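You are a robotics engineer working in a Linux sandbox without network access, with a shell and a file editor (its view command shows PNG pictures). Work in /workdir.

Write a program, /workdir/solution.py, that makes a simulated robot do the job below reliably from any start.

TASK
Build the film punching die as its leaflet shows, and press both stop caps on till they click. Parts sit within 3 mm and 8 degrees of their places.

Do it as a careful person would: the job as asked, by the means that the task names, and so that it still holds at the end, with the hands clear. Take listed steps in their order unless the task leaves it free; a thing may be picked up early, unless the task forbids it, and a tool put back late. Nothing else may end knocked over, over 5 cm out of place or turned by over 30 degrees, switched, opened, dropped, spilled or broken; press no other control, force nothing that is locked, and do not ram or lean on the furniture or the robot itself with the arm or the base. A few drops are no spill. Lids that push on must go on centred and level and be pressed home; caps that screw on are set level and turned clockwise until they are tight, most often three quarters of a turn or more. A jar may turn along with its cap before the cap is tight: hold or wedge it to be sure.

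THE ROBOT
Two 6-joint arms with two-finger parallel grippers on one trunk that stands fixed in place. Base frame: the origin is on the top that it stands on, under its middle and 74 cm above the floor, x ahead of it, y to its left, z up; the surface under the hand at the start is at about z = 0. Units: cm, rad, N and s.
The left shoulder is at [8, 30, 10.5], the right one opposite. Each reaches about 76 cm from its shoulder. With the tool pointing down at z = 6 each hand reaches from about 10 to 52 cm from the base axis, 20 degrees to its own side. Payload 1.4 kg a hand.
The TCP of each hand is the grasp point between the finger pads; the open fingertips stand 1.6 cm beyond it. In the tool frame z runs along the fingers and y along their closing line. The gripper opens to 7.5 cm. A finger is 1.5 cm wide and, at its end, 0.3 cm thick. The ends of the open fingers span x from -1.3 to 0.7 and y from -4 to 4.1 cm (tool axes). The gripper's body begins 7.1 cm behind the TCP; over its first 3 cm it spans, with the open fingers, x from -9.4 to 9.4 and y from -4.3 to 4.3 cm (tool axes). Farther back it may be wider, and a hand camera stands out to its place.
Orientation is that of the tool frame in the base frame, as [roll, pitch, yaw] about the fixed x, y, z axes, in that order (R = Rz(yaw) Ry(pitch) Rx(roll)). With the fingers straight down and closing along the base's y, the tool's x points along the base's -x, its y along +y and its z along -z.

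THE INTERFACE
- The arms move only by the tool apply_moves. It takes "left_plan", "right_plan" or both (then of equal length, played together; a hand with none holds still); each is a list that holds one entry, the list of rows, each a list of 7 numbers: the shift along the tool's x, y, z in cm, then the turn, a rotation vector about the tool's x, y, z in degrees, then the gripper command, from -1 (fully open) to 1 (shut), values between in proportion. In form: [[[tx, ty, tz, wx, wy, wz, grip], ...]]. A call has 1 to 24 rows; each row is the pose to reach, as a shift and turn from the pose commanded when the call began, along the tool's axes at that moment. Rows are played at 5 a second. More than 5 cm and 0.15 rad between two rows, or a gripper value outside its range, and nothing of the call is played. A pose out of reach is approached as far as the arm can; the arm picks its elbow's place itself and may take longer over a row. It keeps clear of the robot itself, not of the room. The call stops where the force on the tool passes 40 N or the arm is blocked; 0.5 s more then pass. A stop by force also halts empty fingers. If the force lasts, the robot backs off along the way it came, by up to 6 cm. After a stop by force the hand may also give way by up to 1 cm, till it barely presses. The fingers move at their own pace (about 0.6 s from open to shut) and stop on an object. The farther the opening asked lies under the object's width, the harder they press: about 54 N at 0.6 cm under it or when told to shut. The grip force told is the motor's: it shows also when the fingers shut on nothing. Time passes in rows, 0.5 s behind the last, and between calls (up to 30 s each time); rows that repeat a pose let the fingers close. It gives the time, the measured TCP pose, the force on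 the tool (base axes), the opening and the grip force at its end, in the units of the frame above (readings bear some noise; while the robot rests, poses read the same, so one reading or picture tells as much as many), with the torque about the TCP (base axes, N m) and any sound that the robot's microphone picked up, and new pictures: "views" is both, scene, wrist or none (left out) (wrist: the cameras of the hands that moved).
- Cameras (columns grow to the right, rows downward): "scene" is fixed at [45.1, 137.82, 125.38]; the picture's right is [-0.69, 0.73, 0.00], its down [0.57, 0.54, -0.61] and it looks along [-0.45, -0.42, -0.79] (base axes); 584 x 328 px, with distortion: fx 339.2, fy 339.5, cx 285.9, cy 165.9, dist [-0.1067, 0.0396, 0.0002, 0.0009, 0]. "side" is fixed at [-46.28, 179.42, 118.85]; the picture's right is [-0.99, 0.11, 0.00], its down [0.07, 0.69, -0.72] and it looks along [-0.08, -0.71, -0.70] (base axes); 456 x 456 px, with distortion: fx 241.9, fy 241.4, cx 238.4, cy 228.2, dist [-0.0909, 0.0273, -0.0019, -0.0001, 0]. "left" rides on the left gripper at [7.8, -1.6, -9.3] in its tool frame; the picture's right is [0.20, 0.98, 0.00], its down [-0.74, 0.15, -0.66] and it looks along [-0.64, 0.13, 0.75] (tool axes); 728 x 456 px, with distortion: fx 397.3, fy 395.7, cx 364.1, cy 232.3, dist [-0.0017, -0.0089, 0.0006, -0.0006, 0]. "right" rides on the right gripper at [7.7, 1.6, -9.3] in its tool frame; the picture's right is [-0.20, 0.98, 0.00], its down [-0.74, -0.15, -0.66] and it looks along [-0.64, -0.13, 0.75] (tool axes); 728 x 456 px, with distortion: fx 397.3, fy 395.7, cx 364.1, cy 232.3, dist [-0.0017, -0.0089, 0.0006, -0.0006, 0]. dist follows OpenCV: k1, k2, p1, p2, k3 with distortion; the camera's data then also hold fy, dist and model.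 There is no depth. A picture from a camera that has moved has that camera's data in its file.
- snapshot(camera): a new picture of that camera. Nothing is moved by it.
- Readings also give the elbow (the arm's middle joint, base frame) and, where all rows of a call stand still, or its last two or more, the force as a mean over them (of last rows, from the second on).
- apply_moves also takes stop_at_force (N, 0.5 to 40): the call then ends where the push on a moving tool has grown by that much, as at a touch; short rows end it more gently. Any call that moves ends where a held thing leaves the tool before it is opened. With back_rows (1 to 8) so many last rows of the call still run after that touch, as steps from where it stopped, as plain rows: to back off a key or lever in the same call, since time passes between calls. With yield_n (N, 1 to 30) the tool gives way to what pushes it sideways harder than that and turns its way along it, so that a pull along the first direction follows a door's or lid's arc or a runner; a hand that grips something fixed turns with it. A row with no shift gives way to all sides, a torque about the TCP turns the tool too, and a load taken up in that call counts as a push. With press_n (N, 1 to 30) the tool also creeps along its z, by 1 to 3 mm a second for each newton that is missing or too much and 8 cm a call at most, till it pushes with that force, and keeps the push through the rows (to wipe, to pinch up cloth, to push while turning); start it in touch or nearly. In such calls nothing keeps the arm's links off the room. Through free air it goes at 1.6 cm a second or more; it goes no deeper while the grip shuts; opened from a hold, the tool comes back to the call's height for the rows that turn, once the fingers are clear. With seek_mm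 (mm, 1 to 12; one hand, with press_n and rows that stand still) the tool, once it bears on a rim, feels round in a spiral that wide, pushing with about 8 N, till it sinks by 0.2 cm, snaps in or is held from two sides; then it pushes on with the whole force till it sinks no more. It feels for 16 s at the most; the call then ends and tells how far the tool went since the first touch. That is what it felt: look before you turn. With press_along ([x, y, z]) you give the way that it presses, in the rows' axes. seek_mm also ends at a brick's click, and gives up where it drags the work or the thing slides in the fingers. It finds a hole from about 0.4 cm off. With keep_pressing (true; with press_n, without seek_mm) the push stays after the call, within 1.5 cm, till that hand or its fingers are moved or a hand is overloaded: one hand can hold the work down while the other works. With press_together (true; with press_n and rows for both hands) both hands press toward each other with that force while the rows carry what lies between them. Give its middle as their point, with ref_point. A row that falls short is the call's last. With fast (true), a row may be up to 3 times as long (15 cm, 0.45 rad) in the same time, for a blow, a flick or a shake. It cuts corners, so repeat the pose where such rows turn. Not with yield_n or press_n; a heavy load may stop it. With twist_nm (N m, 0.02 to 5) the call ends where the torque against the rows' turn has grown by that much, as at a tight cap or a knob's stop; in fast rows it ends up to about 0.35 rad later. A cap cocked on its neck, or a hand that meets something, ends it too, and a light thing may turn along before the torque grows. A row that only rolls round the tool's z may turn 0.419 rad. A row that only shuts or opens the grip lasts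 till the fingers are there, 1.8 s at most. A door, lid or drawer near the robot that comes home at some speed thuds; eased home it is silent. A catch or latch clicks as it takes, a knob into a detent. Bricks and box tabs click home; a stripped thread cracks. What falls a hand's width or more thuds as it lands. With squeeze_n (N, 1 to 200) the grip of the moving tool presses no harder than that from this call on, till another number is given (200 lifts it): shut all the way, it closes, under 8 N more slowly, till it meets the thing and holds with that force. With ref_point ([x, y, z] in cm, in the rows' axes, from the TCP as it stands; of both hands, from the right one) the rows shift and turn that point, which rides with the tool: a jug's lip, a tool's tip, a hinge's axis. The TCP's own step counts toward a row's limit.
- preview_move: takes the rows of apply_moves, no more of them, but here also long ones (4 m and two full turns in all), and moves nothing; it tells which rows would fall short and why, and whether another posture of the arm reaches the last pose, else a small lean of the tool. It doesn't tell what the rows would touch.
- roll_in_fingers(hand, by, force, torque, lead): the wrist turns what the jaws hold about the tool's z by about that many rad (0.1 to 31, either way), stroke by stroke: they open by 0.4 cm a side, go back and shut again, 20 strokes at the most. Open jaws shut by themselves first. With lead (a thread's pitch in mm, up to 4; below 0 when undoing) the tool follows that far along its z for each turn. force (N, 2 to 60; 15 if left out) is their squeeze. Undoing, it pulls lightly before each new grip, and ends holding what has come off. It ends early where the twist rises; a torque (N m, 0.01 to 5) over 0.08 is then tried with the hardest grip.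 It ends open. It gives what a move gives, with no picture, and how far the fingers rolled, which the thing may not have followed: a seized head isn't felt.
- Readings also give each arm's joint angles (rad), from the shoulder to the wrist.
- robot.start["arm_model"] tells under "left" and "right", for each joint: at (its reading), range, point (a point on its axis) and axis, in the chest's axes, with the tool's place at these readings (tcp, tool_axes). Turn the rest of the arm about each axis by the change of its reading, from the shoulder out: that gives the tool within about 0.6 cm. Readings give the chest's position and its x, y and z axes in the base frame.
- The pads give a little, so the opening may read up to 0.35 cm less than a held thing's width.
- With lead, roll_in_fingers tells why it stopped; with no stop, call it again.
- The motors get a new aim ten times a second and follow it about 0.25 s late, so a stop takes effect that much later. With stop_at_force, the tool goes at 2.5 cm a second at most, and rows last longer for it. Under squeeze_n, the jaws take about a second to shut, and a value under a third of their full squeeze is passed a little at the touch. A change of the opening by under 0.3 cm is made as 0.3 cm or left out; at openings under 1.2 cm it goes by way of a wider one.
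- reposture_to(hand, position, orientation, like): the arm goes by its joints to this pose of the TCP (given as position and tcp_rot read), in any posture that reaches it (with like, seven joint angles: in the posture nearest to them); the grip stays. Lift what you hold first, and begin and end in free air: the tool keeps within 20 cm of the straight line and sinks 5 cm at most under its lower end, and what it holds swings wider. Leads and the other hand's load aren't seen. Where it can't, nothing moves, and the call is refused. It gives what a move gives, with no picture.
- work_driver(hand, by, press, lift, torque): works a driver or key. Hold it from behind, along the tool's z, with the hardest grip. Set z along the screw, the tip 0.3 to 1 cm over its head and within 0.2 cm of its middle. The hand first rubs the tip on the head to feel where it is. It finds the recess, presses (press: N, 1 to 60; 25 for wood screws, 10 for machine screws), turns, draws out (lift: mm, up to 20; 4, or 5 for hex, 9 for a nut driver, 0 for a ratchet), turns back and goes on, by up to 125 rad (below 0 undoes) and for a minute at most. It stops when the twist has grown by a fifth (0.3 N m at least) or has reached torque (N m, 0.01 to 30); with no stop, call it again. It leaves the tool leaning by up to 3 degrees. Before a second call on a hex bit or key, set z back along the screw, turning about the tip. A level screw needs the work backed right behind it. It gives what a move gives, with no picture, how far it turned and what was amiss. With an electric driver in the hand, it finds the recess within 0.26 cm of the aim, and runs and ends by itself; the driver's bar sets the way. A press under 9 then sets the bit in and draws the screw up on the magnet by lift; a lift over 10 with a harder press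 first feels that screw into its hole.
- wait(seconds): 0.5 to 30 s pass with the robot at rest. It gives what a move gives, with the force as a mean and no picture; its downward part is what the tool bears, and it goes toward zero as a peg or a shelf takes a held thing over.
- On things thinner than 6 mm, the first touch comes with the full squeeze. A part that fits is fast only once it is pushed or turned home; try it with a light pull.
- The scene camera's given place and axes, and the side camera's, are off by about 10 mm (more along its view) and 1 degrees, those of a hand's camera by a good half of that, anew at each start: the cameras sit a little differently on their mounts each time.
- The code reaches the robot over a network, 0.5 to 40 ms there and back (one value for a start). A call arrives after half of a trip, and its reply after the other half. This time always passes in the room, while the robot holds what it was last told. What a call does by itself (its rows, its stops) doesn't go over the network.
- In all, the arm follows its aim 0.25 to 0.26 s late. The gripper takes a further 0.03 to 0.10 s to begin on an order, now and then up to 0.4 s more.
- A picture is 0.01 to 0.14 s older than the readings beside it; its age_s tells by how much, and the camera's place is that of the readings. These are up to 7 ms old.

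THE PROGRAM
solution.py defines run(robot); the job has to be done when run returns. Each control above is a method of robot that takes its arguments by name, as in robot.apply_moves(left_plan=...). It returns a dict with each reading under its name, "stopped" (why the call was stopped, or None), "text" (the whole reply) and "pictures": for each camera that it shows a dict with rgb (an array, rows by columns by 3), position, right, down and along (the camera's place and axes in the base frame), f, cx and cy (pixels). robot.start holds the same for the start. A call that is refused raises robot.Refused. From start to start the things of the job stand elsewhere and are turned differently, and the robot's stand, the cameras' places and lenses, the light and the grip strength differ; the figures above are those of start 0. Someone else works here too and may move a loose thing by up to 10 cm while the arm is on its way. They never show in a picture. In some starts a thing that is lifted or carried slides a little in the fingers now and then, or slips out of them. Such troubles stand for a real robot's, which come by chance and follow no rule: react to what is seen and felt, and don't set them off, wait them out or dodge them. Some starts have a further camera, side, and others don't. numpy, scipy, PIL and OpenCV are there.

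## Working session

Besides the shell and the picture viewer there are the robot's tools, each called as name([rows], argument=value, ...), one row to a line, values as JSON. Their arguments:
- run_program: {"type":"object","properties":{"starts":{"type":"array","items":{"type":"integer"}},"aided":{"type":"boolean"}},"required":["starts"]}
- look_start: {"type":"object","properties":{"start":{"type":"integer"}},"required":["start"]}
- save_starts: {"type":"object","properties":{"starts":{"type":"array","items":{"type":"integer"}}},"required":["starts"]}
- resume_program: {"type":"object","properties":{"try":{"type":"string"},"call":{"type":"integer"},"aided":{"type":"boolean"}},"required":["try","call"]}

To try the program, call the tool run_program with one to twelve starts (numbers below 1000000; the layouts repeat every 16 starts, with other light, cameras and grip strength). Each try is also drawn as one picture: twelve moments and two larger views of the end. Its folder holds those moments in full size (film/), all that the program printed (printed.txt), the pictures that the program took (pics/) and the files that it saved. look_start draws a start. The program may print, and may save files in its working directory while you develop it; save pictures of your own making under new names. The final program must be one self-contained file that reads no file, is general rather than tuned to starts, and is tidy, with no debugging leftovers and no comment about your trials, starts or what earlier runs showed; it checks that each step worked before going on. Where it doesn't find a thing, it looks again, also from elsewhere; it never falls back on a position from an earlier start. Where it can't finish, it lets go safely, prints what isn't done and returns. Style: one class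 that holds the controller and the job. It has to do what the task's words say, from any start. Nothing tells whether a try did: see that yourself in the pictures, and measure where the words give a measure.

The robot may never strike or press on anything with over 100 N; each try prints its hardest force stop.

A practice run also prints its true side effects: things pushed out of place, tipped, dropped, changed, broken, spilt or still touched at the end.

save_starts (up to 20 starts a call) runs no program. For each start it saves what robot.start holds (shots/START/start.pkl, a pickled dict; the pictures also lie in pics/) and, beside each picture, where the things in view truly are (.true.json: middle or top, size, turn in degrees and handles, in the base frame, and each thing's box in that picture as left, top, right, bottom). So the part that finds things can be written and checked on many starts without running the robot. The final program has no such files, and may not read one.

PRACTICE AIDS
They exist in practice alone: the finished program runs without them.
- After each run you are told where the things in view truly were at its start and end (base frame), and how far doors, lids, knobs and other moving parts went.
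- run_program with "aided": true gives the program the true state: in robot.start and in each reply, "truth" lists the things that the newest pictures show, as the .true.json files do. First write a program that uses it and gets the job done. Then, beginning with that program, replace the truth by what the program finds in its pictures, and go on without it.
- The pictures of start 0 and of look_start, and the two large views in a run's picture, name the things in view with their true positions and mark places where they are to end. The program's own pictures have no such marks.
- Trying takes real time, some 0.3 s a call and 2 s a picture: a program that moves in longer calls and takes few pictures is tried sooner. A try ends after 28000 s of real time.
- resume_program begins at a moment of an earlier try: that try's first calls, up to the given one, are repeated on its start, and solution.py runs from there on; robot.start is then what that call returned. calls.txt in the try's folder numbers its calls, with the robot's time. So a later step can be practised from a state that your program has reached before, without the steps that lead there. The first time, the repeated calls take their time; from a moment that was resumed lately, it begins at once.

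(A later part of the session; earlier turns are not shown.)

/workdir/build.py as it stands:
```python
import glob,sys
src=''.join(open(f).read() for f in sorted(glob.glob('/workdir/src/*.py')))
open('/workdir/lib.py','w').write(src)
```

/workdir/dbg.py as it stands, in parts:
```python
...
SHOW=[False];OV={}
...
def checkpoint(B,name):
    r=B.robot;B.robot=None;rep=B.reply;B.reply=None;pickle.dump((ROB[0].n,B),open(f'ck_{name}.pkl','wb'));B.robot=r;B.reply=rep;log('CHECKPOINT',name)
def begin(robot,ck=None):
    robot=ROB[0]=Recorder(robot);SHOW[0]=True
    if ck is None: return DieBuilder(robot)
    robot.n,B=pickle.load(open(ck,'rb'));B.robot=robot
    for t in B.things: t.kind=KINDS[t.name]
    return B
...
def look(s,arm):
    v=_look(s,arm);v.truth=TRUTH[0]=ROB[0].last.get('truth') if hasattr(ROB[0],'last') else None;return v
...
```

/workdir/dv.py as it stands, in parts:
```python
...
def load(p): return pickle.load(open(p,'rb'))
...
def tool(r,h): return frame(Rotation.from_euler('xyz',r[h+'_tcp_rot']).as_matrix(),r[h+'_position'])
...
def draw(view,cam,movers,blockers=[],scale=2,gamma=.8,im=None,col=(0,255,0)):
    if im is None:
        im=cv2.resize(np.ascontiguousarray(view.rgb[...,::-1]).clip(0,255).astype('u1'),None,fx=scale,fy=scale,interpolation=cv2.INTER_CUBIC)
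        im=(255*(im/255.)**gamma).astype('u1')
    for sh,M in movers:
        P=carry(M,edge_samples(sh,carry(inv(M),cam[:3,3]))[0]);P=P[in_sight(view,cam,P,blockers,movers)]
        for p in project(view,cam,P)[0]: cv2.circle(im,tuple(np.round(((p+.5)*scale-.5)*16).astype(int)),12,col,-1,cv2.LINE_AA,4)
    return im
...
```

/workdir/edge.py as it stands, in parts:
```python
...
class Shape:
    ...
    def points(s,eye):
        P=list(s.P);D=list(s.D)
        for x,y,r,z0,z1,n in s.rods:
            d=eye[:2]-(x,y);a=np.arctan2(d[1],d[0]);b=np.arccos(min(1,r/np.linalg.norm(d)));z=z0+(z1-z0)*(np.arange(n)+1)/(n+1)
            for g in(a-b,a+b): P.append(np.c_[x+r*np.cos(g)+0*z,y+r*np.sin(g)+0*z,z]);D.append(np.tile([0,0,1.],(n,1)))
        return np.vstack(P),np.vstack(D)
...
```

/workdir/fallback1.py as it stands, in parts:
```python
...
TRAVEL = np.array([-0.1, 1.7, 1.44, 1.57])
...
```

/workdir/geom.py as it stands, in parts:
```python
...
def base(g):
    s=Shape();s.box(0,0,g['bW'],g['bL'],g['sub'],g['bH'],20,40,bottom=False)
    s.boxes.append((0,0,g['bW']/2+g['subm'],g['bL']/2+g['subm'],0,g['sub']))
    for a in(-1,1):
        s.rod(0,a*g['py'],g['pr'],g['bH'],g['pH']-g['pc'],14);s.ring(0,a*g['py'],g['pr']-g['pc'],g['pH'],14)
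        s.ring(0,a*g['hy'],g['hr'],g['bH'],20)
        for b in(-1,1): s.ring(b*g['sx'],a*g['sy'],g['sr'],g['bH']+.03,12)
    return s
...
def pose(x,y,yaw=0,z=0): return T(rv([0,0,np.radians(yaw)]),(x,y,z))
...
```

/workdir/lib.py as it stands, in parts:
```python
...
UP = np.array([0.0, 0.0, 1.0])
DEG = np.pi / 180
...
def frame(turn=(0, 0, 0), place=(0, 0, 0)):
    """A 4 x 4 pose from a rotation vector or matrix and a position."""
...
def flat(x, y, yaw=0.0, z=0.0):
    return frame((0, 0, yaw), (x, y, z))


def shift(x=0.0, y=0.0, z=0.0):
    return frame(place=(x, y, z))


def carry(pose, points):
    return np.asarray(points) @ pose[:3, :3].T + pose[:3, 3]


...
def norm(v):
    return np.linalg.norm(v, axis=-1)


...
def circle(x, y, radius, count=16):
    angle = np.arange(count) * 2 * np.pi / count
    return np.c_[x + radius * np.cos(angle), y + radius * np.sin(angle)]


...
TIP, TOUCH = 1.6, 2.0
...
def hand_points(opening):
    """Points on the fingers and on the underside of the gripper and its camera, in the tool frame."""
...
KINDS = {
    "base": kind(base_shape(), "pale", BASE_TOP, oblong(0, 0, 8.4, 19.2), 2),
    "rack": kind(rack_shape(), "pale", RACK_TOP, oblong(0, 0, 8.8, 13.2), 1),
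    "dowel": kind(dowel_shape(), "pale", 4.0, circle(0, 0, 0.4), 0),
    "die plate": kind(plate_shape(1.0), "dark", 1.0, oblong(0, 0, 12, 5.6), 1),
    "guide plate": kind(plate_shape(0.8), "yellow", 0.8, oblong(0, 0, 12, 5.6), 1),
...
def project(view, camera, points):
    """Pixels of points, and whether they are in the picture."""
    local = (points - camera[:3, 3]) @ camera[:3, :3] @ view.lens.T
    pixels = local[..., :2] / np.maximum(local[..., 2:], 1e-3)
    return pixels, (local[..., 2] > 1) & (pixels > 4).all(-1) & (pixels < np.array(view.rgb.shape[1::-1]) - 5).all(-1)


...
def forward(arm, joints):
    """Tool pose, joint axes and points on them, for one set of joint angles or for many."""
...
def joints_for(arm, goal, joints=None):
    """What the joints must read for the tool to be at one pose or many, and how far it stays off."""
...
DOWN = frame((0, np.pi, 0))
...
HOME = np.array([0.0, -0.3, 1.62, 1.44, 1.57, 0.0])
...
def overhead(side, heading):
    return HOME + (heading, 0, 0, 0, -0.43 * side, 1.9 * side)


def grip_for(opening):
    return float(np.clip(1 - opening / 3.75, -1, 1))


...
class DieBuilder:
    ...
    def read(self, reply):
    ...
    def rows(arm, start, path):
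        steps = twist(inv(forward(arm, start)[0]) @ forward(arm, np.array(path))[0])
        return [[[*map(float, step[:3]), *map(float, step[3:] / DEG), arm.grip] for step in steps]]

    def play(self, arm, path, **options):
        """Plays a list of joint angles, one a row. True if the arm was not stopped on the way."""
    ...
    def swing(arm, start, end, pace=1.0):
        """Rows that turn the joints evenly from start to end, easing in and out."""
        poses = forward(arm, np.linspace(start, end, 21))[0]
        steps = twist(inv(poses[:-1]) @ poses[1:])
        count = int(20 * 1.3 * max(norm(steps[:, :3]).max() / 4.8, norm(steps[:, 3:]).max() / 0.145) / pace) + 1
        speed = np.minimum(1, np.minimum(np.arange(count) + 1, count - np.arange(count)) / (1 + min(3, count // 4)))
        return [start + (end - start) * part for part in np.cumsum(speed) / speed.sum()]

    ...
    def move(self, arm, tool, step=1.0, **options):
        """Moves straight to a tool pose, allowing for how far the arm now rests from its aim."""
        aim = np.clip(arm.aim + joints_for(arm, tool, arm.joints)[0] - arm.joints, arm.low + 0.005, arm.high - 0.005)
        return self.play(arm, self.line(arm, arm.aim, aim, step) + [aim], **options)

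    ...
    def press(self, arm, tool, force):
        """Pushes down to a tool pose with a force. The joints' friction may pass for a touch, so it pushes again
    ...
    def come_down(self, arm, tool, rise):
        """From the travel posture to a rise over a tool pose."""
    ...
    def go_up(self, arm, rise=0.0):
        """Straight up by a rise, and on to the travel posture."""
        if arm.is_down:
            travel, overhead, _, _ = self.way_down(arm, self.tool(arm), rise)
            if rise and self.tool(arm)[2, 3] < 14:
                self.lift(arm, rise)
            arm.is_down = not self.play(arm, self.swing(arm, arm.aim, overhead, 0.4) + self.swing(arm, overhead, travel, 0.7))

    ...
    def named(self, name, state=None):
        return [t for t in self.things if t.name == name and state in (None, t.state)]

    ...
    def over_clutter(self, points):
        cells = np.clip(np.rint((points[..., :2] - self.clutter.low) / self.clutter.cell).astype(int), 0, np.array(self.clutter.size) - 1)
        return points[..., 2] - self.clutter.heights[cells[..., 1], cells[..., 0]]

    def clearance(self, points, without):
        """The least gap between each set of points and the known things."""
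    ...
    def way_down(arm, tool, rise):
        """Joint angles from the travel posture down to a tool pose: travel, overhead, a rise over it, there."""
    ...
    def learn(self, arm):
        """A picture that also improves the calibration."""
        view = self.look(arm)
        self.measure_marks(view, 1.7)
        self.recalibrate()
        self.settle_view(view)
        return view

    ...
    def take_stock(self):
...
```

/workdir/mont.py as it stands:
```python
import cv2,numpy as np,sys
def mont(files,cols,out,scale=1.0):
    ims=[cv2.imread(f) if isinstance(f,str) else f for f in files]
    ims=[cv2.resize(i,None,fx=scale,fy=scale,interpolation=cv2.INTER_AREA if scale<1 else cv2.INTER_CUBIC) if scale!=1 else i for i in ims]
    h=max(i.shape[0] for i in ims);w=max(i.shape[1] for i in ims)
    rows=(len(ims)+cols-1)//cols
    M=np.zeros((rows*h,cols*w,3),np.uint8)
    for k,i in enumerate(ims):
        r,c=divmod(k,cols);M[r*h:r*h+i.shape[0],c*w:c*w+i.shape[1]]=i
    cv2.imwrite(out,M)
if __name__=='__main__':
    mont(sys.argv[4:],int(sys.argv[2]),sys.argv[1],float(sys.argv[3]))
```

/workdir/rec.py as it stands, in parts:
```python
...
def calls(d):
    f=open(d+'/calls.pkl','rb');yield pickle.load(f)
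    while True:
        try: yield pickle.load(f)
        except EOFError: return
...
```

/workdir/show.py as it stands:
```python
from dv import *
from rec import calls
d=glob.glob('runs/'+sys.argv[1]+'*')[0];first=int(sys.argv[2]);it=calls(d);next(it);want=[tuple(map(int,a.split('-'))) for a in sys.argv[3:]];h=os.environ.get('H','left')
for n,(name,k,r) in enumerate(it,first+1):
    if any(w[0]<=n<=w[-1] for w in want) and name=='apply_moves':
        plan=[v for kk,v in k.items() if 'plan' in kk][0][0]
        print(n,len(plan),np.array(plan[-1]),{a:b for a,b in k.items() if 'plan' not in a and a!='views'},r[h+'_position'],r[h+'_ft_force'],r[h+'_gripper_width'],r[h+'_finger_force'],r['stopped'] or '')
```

View /workdir/v/a.png

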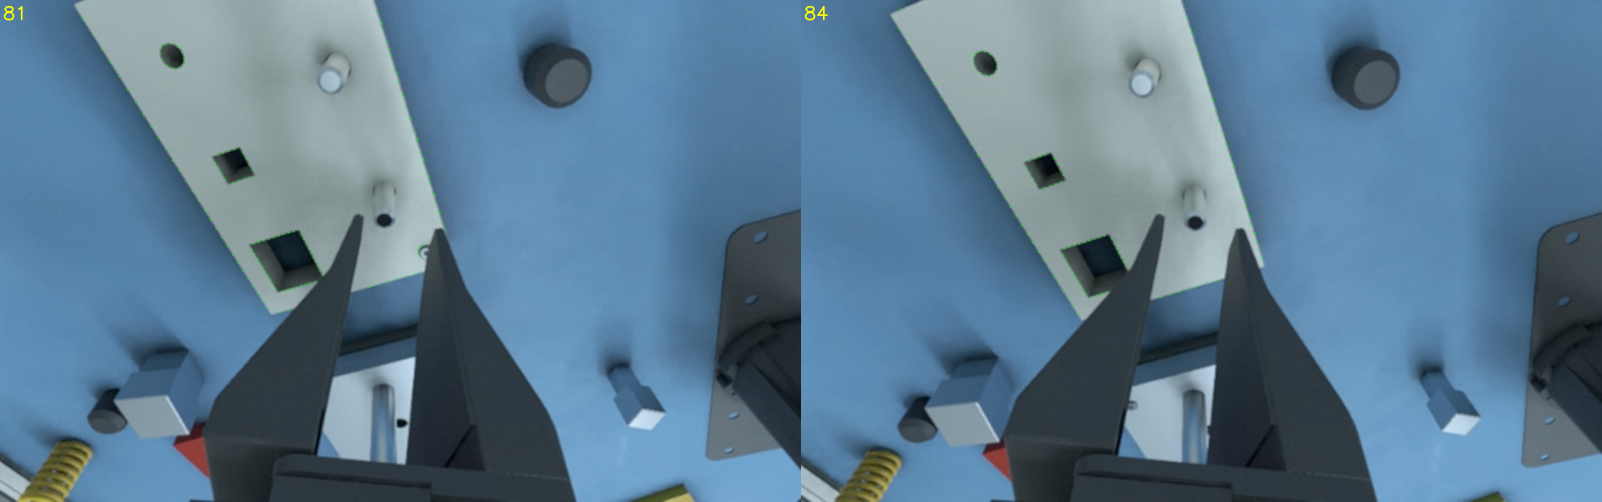

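```bash
cd /workdir; cat dv.py | head -40; cat > t8.py <<'E'
from dv import *
from rec import calls
import pickle
n,B=pickle.load(open('runs/023_start18/ck_1.pkl','rb'))
for t in B.things: t.kind=KINDS[t.name]
A=B.arms['left']
for n,(name,k,r) in enumerate(calls('runs/023_start18')):
    if n in(83,85,86,87):
        B.read(r);T=B.tool(A);print(n,T[:3,3],T[:3,2],A.force,r['left_moment'])
        for s in(-1,1): print('  pillar top in tool',carry(inv(T)@B.base.pose,[0,s*7.8,8.5]))
        print('  dowel top',carry(inv(T)@B.named('rack')[0].pose,[-2.6,2.4,4]))
    if n>88:break
E
python3 t8.py
```

```text
"""offline helpers"""
import sys,os,pickle,glob,time
sys.path.insert(0,'/workdir'); exec(open('/workdir/build.py').read())
from lib import *
import lib
from mont import mont
np.set_printoptions(precision=2,suppress=True,linewidth=200)
def load(p): return pickle.load(open(p,'rb'))
OFF=[0,-30,-10,-30,-40,0,-20,-40,-40,-40,-10,-30,-10,-30,-40,-30]
TR=load('/workdir/truth.pkl')
def tool(r,h): return frame(Rotation.from_euler('xyz',r[h+'_tcp_rot']).as_matrix(),r[h+'_position'])
def mkview(r,h):
    v=new_view(r['pictures'][h]);vars(v).update(hand=h,tool=tool(r,h),joints=np.array(r[h+'_joint angles'])[JOINTS],opening=r[h+'_gripper_width'],tag=r.get('tag'));return v
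def views(D,tag=None): return [mkview(r,h) for r in D['log'] if tag is None or r.get('tag')==tag for h in r.get('pictures',{}) if h in HANDS]
def draw(view,cam,movers,blockers=[],scale=2,gamma=.8,im=None,col=(0,255,0)):
    if im is None:
        im=cv2.resize(np.ascontiguousarray(view.rgb[...,::-1]).clip(0,255).astype('u1'),None,fx=scale,fy=scale,interpolation=cv2.INTER_CUBIC)
        im=(255*(im/255.)**gamma).astype('u1')
    for sh,M in movers:
        P=carry(M,edge_samples(sh,carry(inv(M),cam[:3,3]))[0]);P=P[in_sight(view,cam,P,blockers,movers)]
        for p in project(view,cam,P)[0]: cv2.circle(im,tuple(np.round(((p+.5)*scale-.5)*16).astype(int)),12,col,-1,cv2.LINE_AA,4)
    return im
def allpts(cam,movers):
    P=[];W=[]
    for sh,M in movers:
        p,w=edge_samples(sh,carry(inv(M),cam[:3,3]));P.append(carry(M,p));W.append(w@M[:3,:3].T)
    return np.vstack(P),np.vstack(W)
def tune(sets,g,free,widths=(3,2,2,1.2,1.2,.8,.8,.8),gprior=.3):
    """sets: Bag(sights=fn(g)->[(view,cam,movers,blockers)], origin, spread, x)"""
    g0=dict(g)
    for width in widths:
        n=len(free);H=np.eye(n)/gprior**2;b=np.array([g0[k]-g[k] for k in free])/gprior**2;keep=[];res=[]
        for S in sets:
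            move=S.origin@untwist(S.x)@inv(S.origin);Js=[];Gs=[];ms=[];ws=[]
            base=S.sights(g);pert=[]
            for k in free:
                for d in(1e-3,-1e-3):
                    p=S.sights({**g,k:g[k]+d})
                    if all(sum(len(s.points)+sum(len(r[3]) for r in s.rods) for s,_ in a[2])==sum(len(s.points)+sum(len(r[3]) for r in s.rods) for s,_ in c[2]) for a,c in zip(p,base)): break
                else: p=baseTraceback (most recent call last):
  File "/workdir/t8.py", line 7, in <module>
    for n,(name,k,r) in enumerate(calls('runs/023_start18')):
          ^^^^^^^^^^
ValueError: too many values to unpack (expected 3)
```

```bash
cd /workdir; cat rec.py; sed -i 's/for n,(name,k,r) in enumerate(calls(.runs\/023_start18.)):/it=calls("runs\/023_start18");next(it)\nfor n,(name,k,r) in enumerate(it,1):/' t8.py; python3 t8.py
```

```text
"""recorder and replayer of robot calls"""
import pickle,time,numpy as np
class Recorder:
    def __init__(s,robot,path='calls.pkl'):
        s._r=robot;s.start=robot.start;s.Refused=robot.Refused;s.f=open(path,'wb');pickle.dump(robot.start,s.f);s.n=0;s.last={};s.time=0
    def __getattr__(s,name):
        def call(**k):
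            try: r=getattr(s._r,name)(**k)
            except s.Refused as e: r=e
            s.n+=1;pickle.dump((name,k,r if isinstance(r,dict) else str(r)),s.f);s.f.flush()
            if not isinstance(r,dict): raise r
            s.last=r;s.time=r.get('time_s',s.time)
            return r
        return call
class End(BaseException): pass
def calls(d):
    f=open(d+'/calls.pkl','rb');yield pickle.load(f)
    while True:
        try: yield pickle.load(f)
        except EOFError: return
class Replay:
    class Refused(Exception): pass
    def __init__(s,d,strict=False): s.it=calls(d);s.start=next(s.it);s.n=0;s.strict=strict
    def __getattr__(s,name):
        def call(**k):
            while True:
                c=next(s.it,None);s.n+=1
                if c is None: raise End('end of record')
                if c[0]==name: break
                if c[0]=='preview_move': continue
                raise End(f'call {s.n}: {name} asked, {c[0]} recorded')
            if isinstance(c[2],str): raise s.Refused(c[2])
            return c[2]
        return call
83 [23.44 13.39  6.6 ] [-0.08 -0.16 -0.98] [-1.  -0.8 -0.4] [0.0, -0.02, 0.04]
  pillar top in tool [-9.64  2.07 -3.73]
  pillar top in tool [-22.87   9.95  -6.2 ]
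  dowel top [-0.03  0.02  2.64]
85 [23.65 13.3   5.52] [-0.08 -0.16 -0.98] [-1.  -0.1  0.8] [0.03, 0.06, -0.02]
  pillar top in tool [-9.43  2.23 -4.8 ]
  pillar top in tool [-22.67  10.07  -7.33]
  dowel top [0.19 0.25 1.58]
86 [23.83 13.22  5.42] [-0.06 -0.17 -0.98] [-1.  -1.2 13.6] [1.3, -0.21, 0.06]
  pillar top in tool [-9.43  2.28 -4.89]
  pillar top in tool [-22.76   9.98  -7.46]
  dowel top [0.24 0.47 1.47]
87 [23.84 13.26  5.25] [-0.06 -0.16 -0.99] [-1.4 -2.6 23.7] [2.49, -0.55, 0.25]
  pillar top in tool [-9.41  2.26 -4.97]
  pillar top in tool [-22.75   9.95  -7.43]
  dowel top [0.32 0.46 1.31]
```

```bash
cd /workdir; cat > e1.py <<'E'
from dbg import *
def run(robot):
    B=begin(robot);SHOW[0]=False;B.take_stock();checkpoint(B,0)
    A=B.arms['left'];R=B.arms['right']
    print(A.low,A.high)
    # does the preview mind the grip?
    for y in np.arange(12,19,1.):
        T=flat(7,y,np.pi/2,2.1)@DOWN;res=[]
        stops=[A.aim]+B.way_down(A,T,4)
        path=[j for a,b,c in zip(stops,stops[1:],(5,6,3,2)) for j in np.linspace(a,b,c+1)[1:]]
        for g in(-1,1):
            A.grip=g;res.append('short' in B.robot.preview_move(left_plan=B.rows(A,A.aim,path))['text'])
        print('preview',y,res)
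    A.grip=grip_for(1.5)
    hp=hand_points(1.5)
    for tilt in(0,30,40,50,60,70,-30,-40,-50,-60,-70):
        best=None
        for x in np.arange(16,44,2.):
            for y in np.arange(0,62,2.):
                for yaw in np.arange(0,360,30)*DEG:
                    T=flat(x,y,yaw)@frame((0,-tilt*DEG,0))@DOWN@shift(z=-TOUCH);P=carry(T,hp);T=shift(z=-P[:,2].min()-1)@T;P=carry(T,hp)
                    if B.over_clutter(P).min()<1: continue
                    if min(norm(t.pose[:2,3]-P[P[:,2].argmin(),:2]) for t in B.things)<5: continue
                    if norm(A.points[0,:2]-P[:,:2]).min()<16: continue
                    c=abs(norm(A.points[0,:2]-(x,y))-28)
                    if best and c>best[0]: continue
                    if B.clearance(P[None]*(1,1,1)-UP,None)[0]<1.5: continue
                    j,m=joints_for(A,np.array([T,shift(z=5)@T]))
                    if m.max()<.05 and np.minimum(j-A.low,A.high-j).min()>.15: best=(c,T,x,y,yaw)
        if not best: print(tilt,'none');continue
        T=shift(z=1)@best[1]
        B.come_down(A,T,4);B.learn(A);B.press(A,shift(z=-1.5)@T,10);B.move(A,shift(z=-1.5)@B.tool(A),stop_at_force=12)
        U=B.tool(A);F=A.force;M=np.array(B.reply['left_moment'])
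        lever=100*np.cross(F,M)/(F@F)
        print(tilt,np.array(best[2:]),'tcp z %.2f'%U[2,3],'tilt %.1f'%(np.arcsin(U[2,0])/DEG),'model low %.2f'%carry(U,hp)[:,2].min(),'F',F,'lever',lever@U[:3,:3],A.joints,flush=True)
        B.go_up(A,4)
    B.play(A,B.swing(A,A.aim,HOME))
    for k,roll in enumerate((0,1.57,-1.57)):
        g=HOME+(-0.75*np.sign(A.axes[0,2]),.35,0,-.2,0,roll);B.play(A,B.swing(A,A.aim,g))
        for j5 in(.3,):
            g=HOME+(0.3,0,0,0,-0.9*(1 if k<9 else -1),1.9);B.play(R,B.swing(R,R.aim,g));v=B.look(R);cv2.imwrite(f'side{k}.png',v.rgb[...,::-1].clip(0,255).astype('u1'))
            print(B.tool(A)[:3,3],B.tool(R)[:3])
E
python3 - <<'E'
from dv import *
import pickle
n,B=pickle.load(open('runs/023_start21/ck_0.pkl','rb'))
for h,A in B.arms.items():
    print(h,A.low,A.high,A.axes,A.points)
    for s in (1,-1):
        T=forward(A,overhead(s,0))[0];print(s,T[:3,3],(T@A.mount)[:3,2:])
print([(t.name,t.pose[:2,3].round().tolist()) for t in B.things])
E
```

```text
left [-2.58 -1.54  0.03 -1.54  0.03 -2.06] [3.02 2.06 3.05 1.54 3.11 2.06] [[ 0.    0.   -1.  ]
 [ 0.01  1.    0.  ]
 [ 0.01  1.    0.  ]
 [ 0.01  1.    0.  ]
 [ 1.   -0.01 -0.02]
 [ 0.02  0.    1.  ]] [[ 6.01 30.02  6.41]
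 [ 8.01 30.   10.5 ]
 [19.22 29.91 34.41]
 [44.41 29.7  35.62]
 [48.24 29.67 28.15]
 [44.24 29.69 24.69]]
1 [31.51 19.28 28.88] [[ 0.03 30.71]
 [ 0.2  17.32]
 [-0.98 39.53]]
-1 [31.52 40.73 28.86] [[ 0.29 28.67]
 [-0.28 43.36]
 [-0.92 39.01]]
right [-2.58 -1.54  0.03 -1.54  0.03 -2.06] [3.02 2.06 3.05 1.54 3.11 2.06] [[ 0.    0.    1.  ]
 [-0.01  1.    0.  ]
 [-0.01  1.    0.  ]
 [-0.01  1.    0.  ]
 [-1.   -0.01  0.02]
 [-0.02  0.01 -1.  ]] [[  6.01 -29.98   6.41]
 [  8.01 -29.96  10.5 ]
 [ 19.51 -29.89  34.27]
 [ 44.67 -29.71  36.08]
 [ 48.44 -29.69  28.59]
 [ 44.41 -29.7   25.15]]
1 [ 31.5  -19.25  28.87] [[  0.04  31.38]
 [ -0.2  -16.34]
 [ -0.98  40.88]]
-1 [ 31.51 -40.69  28.86] [[  0.28  28.13]
 [  0.27 -44.65]
 [ -0.92  40.06]]
[('rack', [27.0, 20.0]), ('base', [28.0, 40.0]), ('guide plate', [13.0, 46.0]), ('top plate', [39.0, 54.0]), ('die plate', [27.0, 60.0]), ('dowel', [24.0, 22.0]), ('dowel', [24.0, 17.0]), ('window punch', [39.0, 26.0]), ('square punch', [21.0, 37.0]), ('cap', [40.0, 40.0]), ('spring', [49.0, 12.0]), ('spring', [16.0, 12.0]), ('pilot punch', [23.0, 43.0]), ('cap', [15.0, 28.0])]
```

```bash
cd /workdir; python3 - <<'E'
s=open('e1.py').read()
i=s.index("    for k,roll in")
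s=s[:i]+'''    T=flat(30,14,0,14)@DOWN;g=joints_for(A,T)[0];A.grip=grip_for(3);B.play(A,B.swing(A,A.aim,g)+[g]*3)
    T=flat(30,-6,np.pi/2,20)@frame((0,-45*DEG,0))@DOWN
    if (T@R.mount)[1,2]<.5: T=flat(30,-6,-np.pi/2,20)@frame((0,45*DEG,0))@DOWN
    g,m=joints_for(R,T);print(g,m,T@R.mount);B.play(R,B.swing(R,R.aim,g)+[g]*3);v=B.look(R);v.rgb
    im=draw(v,v.camera,[]);P=carry(B.tool(A),hand_points(3))
    for p in project(v,v.camera,P)[0]: cv2.circle(im,tuple(np.round(p*2).astype(int)),2,(0,255,0),-1)
    cv2.imwrite('side.png',im)
'''
open('e1.py','w').write(s)
E
python3 - <<'E'
from dv import *
import pickle
n,B=pickle.load(open('runs/023_start21/ck_0.pkl','rb'));R=B.arms['right']
for T in (flat(30,-6,np.pi/2,20)@frame((0,-45*DEG,0))@DOWN,flat(30,-6,-np.pi/2,20)@frame((0,45*DEG,0))@DOWN,flat(30,-6,np.pi/2,20)@frame((0,45*DEG,0))@DOWN):
    print(joints_for(R,T),(T@R.mount)[:3,2:].T)
E
echo "from e1 import run" > solution.py; sed -i '1i import sys; sys.path.insert(0,"/workdir")' solution.py; cat stub.py
```

```text
(array([ 0.58, -0.08,  1.7 ,  0.99,  0.91, -0.85]), np.float64(0.00021356116480805452)) [[  0.13   0.99  -0.08]
 [ 28.24 -18.22  20.44]]
(array([ 0.38, -0.16,  1.99,  0.92,  0.83,  2.06]), np.float64(0.00028435793319950823)) [[-0.13  0.08 -0.99]
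 [31.76 -6.44 32.22]]
(array([ 1.04,  0.78,  0.45,  1.49,  1.96, -0.45]), np.float64(29.525626054906038)) [[ 0.13 -0.08 -0.99]
 [28.24 -5.56 32.22]]
import sys; sys.path.insert(0,'/workdir')
from dbg import *
def run(robot):
    go(robot,most=4)
```

```bash
cd /workdir; cat t6.py; sed -i "s/^    T=flat(30,-6,np.pi\/2,20)@frame((0,-45\*DEG,0))@DOWN/    T=flat(30,-4,np.pi\/2,20)@frame((0,-45*DEG,0))@DOWN/" e1.py
```

```text
from dv import *
R=[]
for d in sorted(glob.glob('runs/022*')):
    G={}
    for c in load(d+'/cases.pkl'):
        c=Bag(**c)
        if c.kind=='hold' and c.true is not None and c.name not in MARKS: G.setdefault((c.name,c.first.tobytes()),[]).append(c)
    for (name,_),cs in G.items():
        E=[]
        for c in cs[:6]:
            pads=UP*(TOUCH-.8);ray=pads-c.mount[:3,3];along=frame((0,np.arctan2(ray[0],ray[2]),0),pads)
            e=carry(inv(c.tool@along),[carry(c.tool@c.hold,UP*centre_of(name)),c.true[0]]);E.append(e[0]-e[1])
        R.append((name,round(float(np.arcsin(cs[0].grasp[2,0])),2),np.median(E,0),d[-2:]))
for p in sorted({r[1] for r in R}):
    rr=[r for r in R if r[1]==p];E=np.array([r[2] for r in rr]);print('pitch',p,len(rr),E.mean(0),E.std(0),' '.join('%s%s:%.2f'%(r[0][:2],r[3],r[2][2]) for r in rr) if p else '')
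for n in sorted({r[0] for r in R}):
    E=np.array([r[2] for r in R if r[0]==n and r[1]==0]);print(n,len(E),E.mean(0),E.std(0),np.sort(E[:,2]))
```

run_program(starts=[21], aided=true)

```text
start 21: the program ran to its end; ended at 371 s after 172 calls; force stops 0; side effects: none; picture: runs/025_start21/film.png
truly, at the start (base frame, cm): black die plate middle [26.0, 60.5, 0.5], turned 130.0 degrees; brass guide plate middle [13.0, 45.6, 0.4], turned -73.0 degrees; red top plate middle [38.7, 54.0, 0.6], turned -91.0 degrees; window punch middle [39.0, 26.0, 1.7], turned 60.0 degrees; yellow die spring middle [49.0, 12.4, 1.9], turned 126.0 degrees; black stop cap middle [39.5, 40.1, 0.9], turned 122.0 degrees; scrap tray middle [31.5, -39.0, 1.1], turned -90.0 degrees; black front bezel middle [28.0, -19.0, 3.8], turned -90.0 degrees; new screen middle [28.0, -19.0, 2.6], turned -90.0 degrees; panel back case middle [28.0, -19.0, 2.9], turned -90.0 degrees; display leaflet middle [58.9, -19.0, 13.3], turned -90.0 degrees; punching die leaflet middle [59.2, 42.2, 13.3], turned -82.0 degrees; cracked screen middle [25.5, 0.5, 1.6], turned -87.0 degrees
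truly, at the end (base frame, cm): black die plate middle [26.0, 60.5, 0.5], turned 130.0 degrees; brass guide plate middle [13.0, 45.6, 0.4], turned -73.0 degrees; red top plate middle [38.7, 54.0, 0.6], turned -91.0 degrees; window punch middle [39.0, 26.0, 1.7], turned 60.0 degrees; square punch middle [20.6, 36.9, 1.7], turned -57.0 degrees; pilot punch middle [22.3, 42.8, 1.7], turned 77.0 degrees; steel dowel middle [23.9, 22.4, 2.0], turned -90.0 degrees; yellow die spring middle [49.0, 12.4, 1.9], turned 126.0 degrees; steel dowel middle [23.9, 17.6, 2.0], turned -90.0 degrees; yellow die spring middle [16.0, 11.8, 1.9], turned -131.0 degrees; black stop cap middle [39.5, 40.1, 0.9], turned 122.0 degrees; black stop cap middle [14.8, 28.2, 0.9], turned -94.0 degrees; cracked screen middle [25.5, 0.5, 1.6], turned -87.0 degrees; black front bezel middle [28.0, -19.0, 3.8], turned -90.0 degrees; new screen middle [28.0, -19.0, 2.6], turned -90.0 degrees; panel back case middle [28.0, -19.0, 2.9], turned -90.0 degrees
[-2.58 -1.54  0.03 -1.54  0.03 -2.06] [3.02 2.06 3.05 1.54 3.11 2.06]
preview 12.0 [True, True]
preview 13.0 [True, True]
preview 14.0 [True, True]
preview 15.0 [True, True]
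preview 16.0 [True, True]
preview 17.0 [True, True]
preview 18.0 [True, True]
0 [16.    4.    5.24] tcp z 2.17 tilt 0.9 model low 0.15 F [ 0.4 -1.4  0.7] lever [ 1.85  0.1  -3.65] [1.18 0.24 1.98 0.93 1.57 0.15]
30 [16. 56.  0.] tcp z 2.12 tilt -30.7 model low 0.04 F [1.2 0.2 0.3] lever [-1.67 -2.47 -4.2 ] [-1.41  0.02  2.24  0.78  1.05 -1.36]
40 [16. 56.  0.] tcp z 2.00 tilt -42.4 model low 0.03 F [ 0.3 -0.3  0.4] lever [ 4.69 -6.58 -1.73] [-1.53  0.05  2.27  0.78  0.85 -1.46]
50 [16. 56.  0.] tcp z 1.83 tilt -52.5 model low -1.41 F [ 0.  -0.1  1.1] lever [ -1.78 -10.91   4.38] [-1.63  0.12  2.27  0.82  0.67 -1.61]
60 [16.    4.    5.76] tcp z 3.97 tilt -59.9 model low -0.64 F [ 1.8 -0.6  0.1] lever [-4.77  6.62 -5.19] [ 1.66 -0.29  2.69  0.07  2.45  0.76]
70 [16.    4.    5.76] tcp z 6.38 tilt -69.9 model low -0.06 F [ 0.6 -0.3 -0.7] lever [ 1.69  0.6  -0.88] [ 1.75 -0.36  2.76 -0.05  2.63  0.7 ]
-30 [16.   56.    3.14] tcp z 2.20 tilt 34.4 model low 0.08 F [-0.2 -1.   0.8] lever [1.02 2.39 3.49] [-1.72  0.18  2.3   0.76  0.99  1.44]
-40 [16.   56.    3.14] tcp z 2.69 tilt 41.1 model low 0.64 F [0.2 0.  0.7] lever [0.61 8.68 1.19] [-1.77  0.24  2.28  0.79  0.88  1.34]
-50 [16.   56.    3.14] tcp z 4.43 tilt 51.2 model low 1.48 F [-0.5  0.2 -0.1] lever [ 7.93 -4.15 -6.75] [-1.83  0.31  2.24  0.9   0.73  1.2 ]
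-60 [16.   56.    3.14] tcp z 6.42 tilt 63.7 model low 1.06 F [ 0.6 -0.5  1.1] lever [-2.86  6.22  4.03] [-1.89  0.42  2.19  1.05  0.55  1.02]
-70 [16.   56.    3.14] tcp z 7.30 tilt 70.8 model low 0.64 F [ 1.9 -2.2  9.6] lever [-0.67  3.66  1.86] [-1.9   0.53  2.12  1.23  0.47  0.82]
[ 0.64 -0.05  1.67  0.94  0.94 -0.79] 0.0001281539938595184 [[ -0.98   0.15   0.13  28.24]
 [  0.14   0.06   0.99 -16.22]
 [  0.14   0.99  -0.08  20.43]
 [  0.     0.     0.     1.  ]]
```

View /workdir/runs/025_start21/side.png

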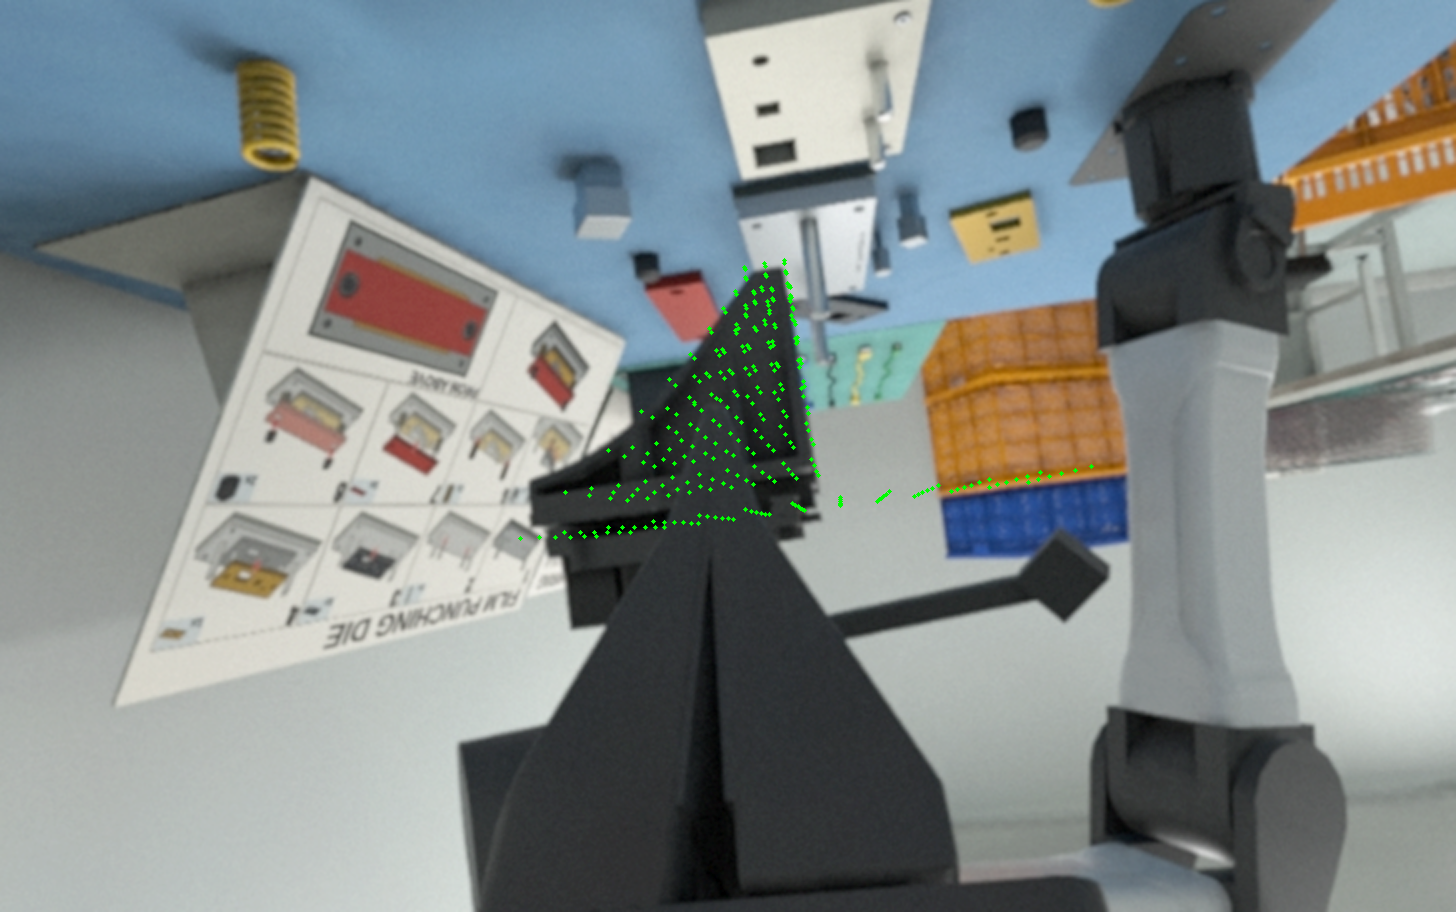

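```bash
cd /workdir; grep -E "press|>>" runs/025_start21/log.txt | cut -c1-150 | grep -v "force$"; python3 show.py 025_start21 0 50-160 | awk '{print}' | grep stop_at | cut -c1-130 | sed 's/\[[^]]*\] {/{/' | head -70
```

```text
[59]   press 10 dz 1.68 F [-0.6  0.8  1. ]
[70]   press 10 dz 1.52 F [-1.2  0.1  1.6]
[80]   press 10 dz 1.50 F [0.4 0.1 0.5]
[90]   press 10 dz 0.68 F [-1.5 -0.1 -0.1]
[101]   press 10 dz 0.89 F [ 0.8 -0.7  1.1]
[111]   press 10 dz 1.50 F [-0.2 -0.5 -0.4]
[122]   press 10 dz 1.57 F [-1.6  0.7 -0.5]
[132]   press 10 dz 2.11 F [-1.4  1.3 -2. ]
[142]   press 10 dz 3.28 F [-4.   1.8 -0.4]
[152]   press 10 dz 3.19 F [0.8 0.7 1.4]
[160]    >> the left forearm leant on something, up to 4 N
[161]    >> the left forearm leant on something, up to 4 N
[162]    >> the left forearm leant on something, up to 14 N
[163]    >> the left forearm leant on something, up to 24 N
[163]   press 10 dz 2.61 F [0.4 1.1 0.9]
[164]    >> the left forearm leant on something, up to 13 N
[165]    >> the left forearm leant on something, up to 13 N
56 22 {'stop_at_force': 10} [15.87, 4.82, 1.91] [0.3, 0.4, 0.1] 1.5 0.1 stopped in row
57 22 {'stop_at_force': 10} [15.76, 4.89, 1.92] [0.0, -0.5, 1.0] 1.5 0.0 stopped in ro
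58 22 {'stop_at_force': 15} [15.77, 5.01, 1.9] [0.2, 0.8, 0.8] 1.5 0.1 stopped in row 
59 22 {'stop_at_force': 20} [15.64, 5.29, 1.97] [-0.6, 0.8, 1.0] 1.5 0.1 stopped in ro
60 3 {'stop_at_force': 12} [15.68, 5.21, 1.95] [0.4, -1.4, 0.7] 1.5 0.2 stopped in row
67 23 {'stop_at_force': 10} [14.83, 55.73, 1.94] [0.1, -0.5, 0.4] 1.5 0.4 stopped in r
68 22 {'stop_at_force': 10} [14.84, 55.72, 1.94] [-0.1, 0.8, 0.6] 1.5 0.2 stopped in r
69 22 {'stop_at_force': 15} [14.85, 55.71, 1.92] [-1.5, -1.1, -0.5] 1.5 0.1 stopped in
70 22 {'stop_at_force': 20} [14.83, 55.6, 1.92] [-1.2, 0.1, 1.6] 1.5 0.1 stopped in ro
71 3 {'stop_at_force': 12} [14.77, 55.62, 1.94] [1.2, 0.2, 0.3] 1.5 0.3 stopped in row
77 22 {'stop_at_force': 10} [14.77, 56.02, 1.88] [-0.2, 1.1, 0.6] 1.5 0.3 stopped in r
78 22 {'stop_at_force': 10} [14.8, 55.99, 1.88] [-1.2, 1.4, 1.6] 1.5 0.4 stopped in ro
79 22 {'stop_at_force': 15} [14.8, 55.92, 1.86] [-2.1, -0.8, 1.3] 1.5 0.2 stopped in r
80 22 {'stop_at_force': 20} [14.77, 55.82, 1.87] [0.4, 0.1, 0.5] 1.5 0.1 stopped in row 8 (le
81 3 {'stop_at_force': 12} [14.75, 55.71, 1.88] [0.3, -0.3, 0.4] 1.5 0.2 stopped in ro
87 22 {'stop_at_force': 10} [14.73, 55.71, 1.84] [-2.5, 2.0, 0.5] 1.5 0.1 stopped in r
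88 23 {'stop_at_force': 10} [14.79, 55.83, 1.76] [-0.4, -4.4, -0.1] 1.5 0.1 stopped in
89 22 {'stop_at_force': 15} [14.82, 55.67, 1.8] [-0.1, 0.2, 0.8] 1.5 0.1 stopped in row 9 (le
90 22 {'stop_at_force': 20} [14.85, 55.6, 1.77] [-1.5, -0.1, -0.1] 1.5 0.0 stopped in row 9 (
91 3 {'stop_at_force': 12} [14.84, 55.5, 1.79] [0.0, -0.1, 1.1] 1.5 0.0 stopped in row
98 23 {'stop_at_force': 10} [15.03, 4.4, 3.86] [0.5, 0.3, -1.1] 1.5 0.1 stopped in row
99 23 {'stop_at_force': 10} [15.07, 4.34, 3.86] [0.2, -0.6, -0.7] 1.5 0.0 stopped in r
100 23 {'stop_at_force': 15} [14.96, 4.26, 3.83] [0.6, -0.1, 0.8] 1.5 0.2 stopped in r
101 23 {'stop_at_force': 20} [14.77, 3.77, 3.8] [0.8, -0.7, 1.1] 1.5 0.0 stopped in ro
102 3 {'stop_at_force': 12} [14.67, 3.72, 3.8] [1.8, -0.6, 0.1] 1.5 0.1 stopped in row
108 23 {'stop_at_force': 10} [14.91, 4.54, 6.35] [-0.1, -1.2, -0.6] 1.5 0.2 stopped in
109 23 {'stop_at_force': 10} [14.93, 4.51, 6.3] [-0.2, 0.4, -0.3] 1.5 0.1 stopped in r
110 23 {'stop_at_force': 15} [14.85, 4.4, 6.3] [2.1, -0.2, 0.2] 1.5 0.0 stopped in row
111 23 {'stop_at_force': 20} [14.71, 4.06, 6.27] [-0.2, -0.5, -0.4] 1.5 0.1 stopped in
112 3 {'stop_at_force': 12} [14.61, 3.92, 6.25] [0.6, -0.3, -0.7] 1.5 0.2 stopped in r
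119 22 {'stop_at_force': 10} [15.06, 56.18, 2.01] [0.0, 1.8, 0.5] 1.5 0.1 stopped in r
120 22 {'stop_at_force': 10} [15.14, 56.05, 1.99] [-2.6, 2.5, -0.5] 1.5 0.0 stopped in
121 22 {'stop_at_force': 15} [15.2, 55.87, 2.01] [-1.2, 3.4, 0.2] 1.5 0.0 stopped in r
122 22 {'stop_at_force': 20} [15.22, 55.67, 2.04] [-1.6, 0.7, -0.5] 1.5 0.0 stopped in
123 3 {'stop_at_force': 12} [15.18, 55.7, 2.04] [-0.2, -1.0, 0.8] 1.5 0.1 stopped in r
129 22 {'stop_at_force': 10} [14.85, 55.98, 2.4] [-0.2, 0.5, 0.4] 1.5 0.1 stopped in r
130 22 {'stop_at_force': 10} [14.88, 55.96, 2.39] [-0.8, 0.9, 1.0] 1.5 0.2 stopped in 
131 22 {'stop_at_force': 15} [14.88, 55.9, 2.39] [-0.3, 1.4, 1.1] 1.5 0.0 stopped in r
132 22 {'stop_at_force': 20} [14.94, 55.82, 2.56] [-1.4, 1.3, -2.0] 1.5 0.1 stopped in
133 3 {'stop_at_force': 12} [14.93, 55.73, 2.59] [0.2, 0.0, 0.7] 1.5 0.0 stopped in ro
139 22 {'stop_at_force': 10} [14.69, 55.97, 4.24] [-0.6, 0.6, 0.3] 1.5 0.5 stopped in 
140 22 {'stop_at_force': 10} [14.68, 56.0, 4.29] [-1.6, 1.5, 1.1] 1.5 0.0 stopped in r
141 22 {'stop_at_force': 15} [14.73, 55.85, 4.36] [-0.1, -0.5, 2.6] 1.5 0.2 stopped in
142 22 {'stop_at_force': 20} [14.77, 55.74, 4.45] [-4.0, 1.8, -0.4] 1.5 0.0 stopped in
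143 3 {'stop_at_force': 12} [14.77, 55.63, 4.46] [-0.5, 0.2, -0.1] 1.5 0.1 stopped in 
149 22 {'stop_at_force': 10} [14.6, 55.94, 6.05] [0.1, 0.2, 0.2] 1.5 0.1 stopped in ro
150 22 {'stop_at_force': 10} [14.62, 55.97, 6.08] [-0.5, 0.3, 0.4] 1.5 0.1 stopped in 
151 22 {'stop_at_force': 15} [14.6, 55.91, 6.16] [-0.1, 0.1, 0.0] 1.5 0.1 stopped in r
152 22 {'stop_at_force': 20} [14.52, 56.07, 6.46] [0.8, 0.7, 1.4] 1.5 0.0 stopped in r
153 3 {'stop_at_force': 12} [14.45, 56.07, 6.61] [0.6, -0.5, 1.1] 1.5 0.0 stopped in r
160 22 {'stop_at_force': 10} [14.45, 56.17, 7.69] [-1.9, 0.9, 0.0] 1.5 0.0 stopped in 
```

```bash
cd /workdir; sed -i "s#runs/022\*#runs/02[23]*#" t6.py; python3 t6.py | cut -c1-260 | head -8
```

```text
pitch -0.55 3 [-0.07 -0.    0.13] [0.01 0.04 0.31] sq22:0.49 sq30:0.15 pi21:-0.26
pitch -0.35 13 [ 0.04  0.02 -0.06] [0.18 0.07 0.26] sq19:-0.14 sp19:0.19 pi21:-0.40 sq21:-0.44 ca22:0.13 pi24:0.16 wi24:0.14 sp24:0.14 sq25:0.21 sq26:-0.50 ca26:-0.24 wi28:-0.21 sq31:0.20
pitch -0.17 12 [-0.02  0.02 -0.  ] [0.04 0.05 0.12] sq23:-0.08 sp23:0.16 wi30:-0.08 wi31:0.01 sq36:0.05 ca36:-0.02 sq39:0.05 sp39:0.13 wi45:-0.13 sq52:-0.02 ca52:0.18 wi61:-0.25
pitch -0.0 129 [-0.02 -0.   -0.04] [0.04 0.04 0.08] 
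pitch 0.17 13 [-0.03 -0.01 -0.01] [0.05 0.07 0.08] pi18:-0.08 sp19:0.12 pi23:-0.06 pi25:-0.11 sp25:0.12 ca25:-0.01 pi28:-0.01 pi18:-0.11 do21:0.06 ca21:-0.09 sp31:-0.05 pi39:0.09 ca39:-0.05
pitch 0.35 3 [-0.03 -0.03 -0.19] [0.07 0.04 0.42] sp30:0.11 ca30:0.09 sq18:-0.78
cap 28 [-0.01 -0.01 -0.03] [0.05 0.04 0.09] [-0.22 -0.15 -0.14 -0.12 -0.12 -0.1  -0.1  -0.1  -0.09 -0.08 -0.07 -0.04 -0.04 -0.04 -0.01 -0.    0.01  0.02  0.02  0.03  0.04  0.04  0.05  0.05  0.07  0.11  0.13  0.14]
dowel 43 [-0.   -0.01 -0.02] [0.02 0.02 0.05] [-0.2  -0.13 -0.08 -0.07 -0.05 -0.05 -0.05 -0.05 -0.04 -0.04 -0.03 -0.03 -0.03 -0.02 -0.02 -0.02 -0.02 -0.02 -0.02 -0.02 -0.02 -0.02 -0.02 -0.01 -0.01 -0.   -0.    0.    0.    0.    0.    0.01  0.02
```

```bash
cd /workdir; cp -r src src_old4; cat ed.py
python3 - <<'E'
from dv import *
import pickle
n,B=pickle.load(open('runs/023_start21/ck_0.pkl','rb'));A=B.arms['left']
print(forward(A,np.r_[0,TRAVEL,0])[0]);print(forward(A,HOME)[0])
r=pickle.load(open('runs/025_start21/calls.pkl','rb'));print(r['truth'][3])
E
```

```text
import re
def sub(f,a,b,n=1):
    p='/workdir/src/'+f;s=open(p).read();assert s.count(a)>=1,(f,a);assert n==0 or s.count(a)==n,(f,a,s.count(a));open(p,'w').write(s.replace(a,b))
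def fn(f,name,new):
    """replace a whole function or method"""
    p='/workdir/src/'+f;s=open(p).read()
    m=re.search(r'^( *)def '+name+r'\(.*?(?=\n+\1(def |@|# ---)|\n\n+[^ \n]|\n*\Z)',s,re.S|re.M);assert m,(f,name)
    a=m.start()
    if not new.strip():
        open(p,'w').write(s[:a].rstrip('\n')+s[m.end():]);return
    open(p,'w').write(s[:a]+new.strip('\n')+s[m.end():])
[[-0.99  0.    0.1  28.09]
 [-0.    1.   -0.   30.  ]
 [-0.1  -0.   -0.99 17.7 ]
 [ 0.    0.    0.    1.  ]]
[[-0.93  0.    0.37 27.31]
 [-0.    1.   -0.   30.  ]
 [-0.37 -0.   -0.93 23.68]
 [ 0.    0.    0.    1.  ]]
{'name': 'window punch', 'centre': [39.0, 26.0, 1.7], 'size': [3.0, 2.6, 3.3], 'yaw': 60.0, 'tilt': 0, 'foot_top_z': [0.0, 3.3]}
```

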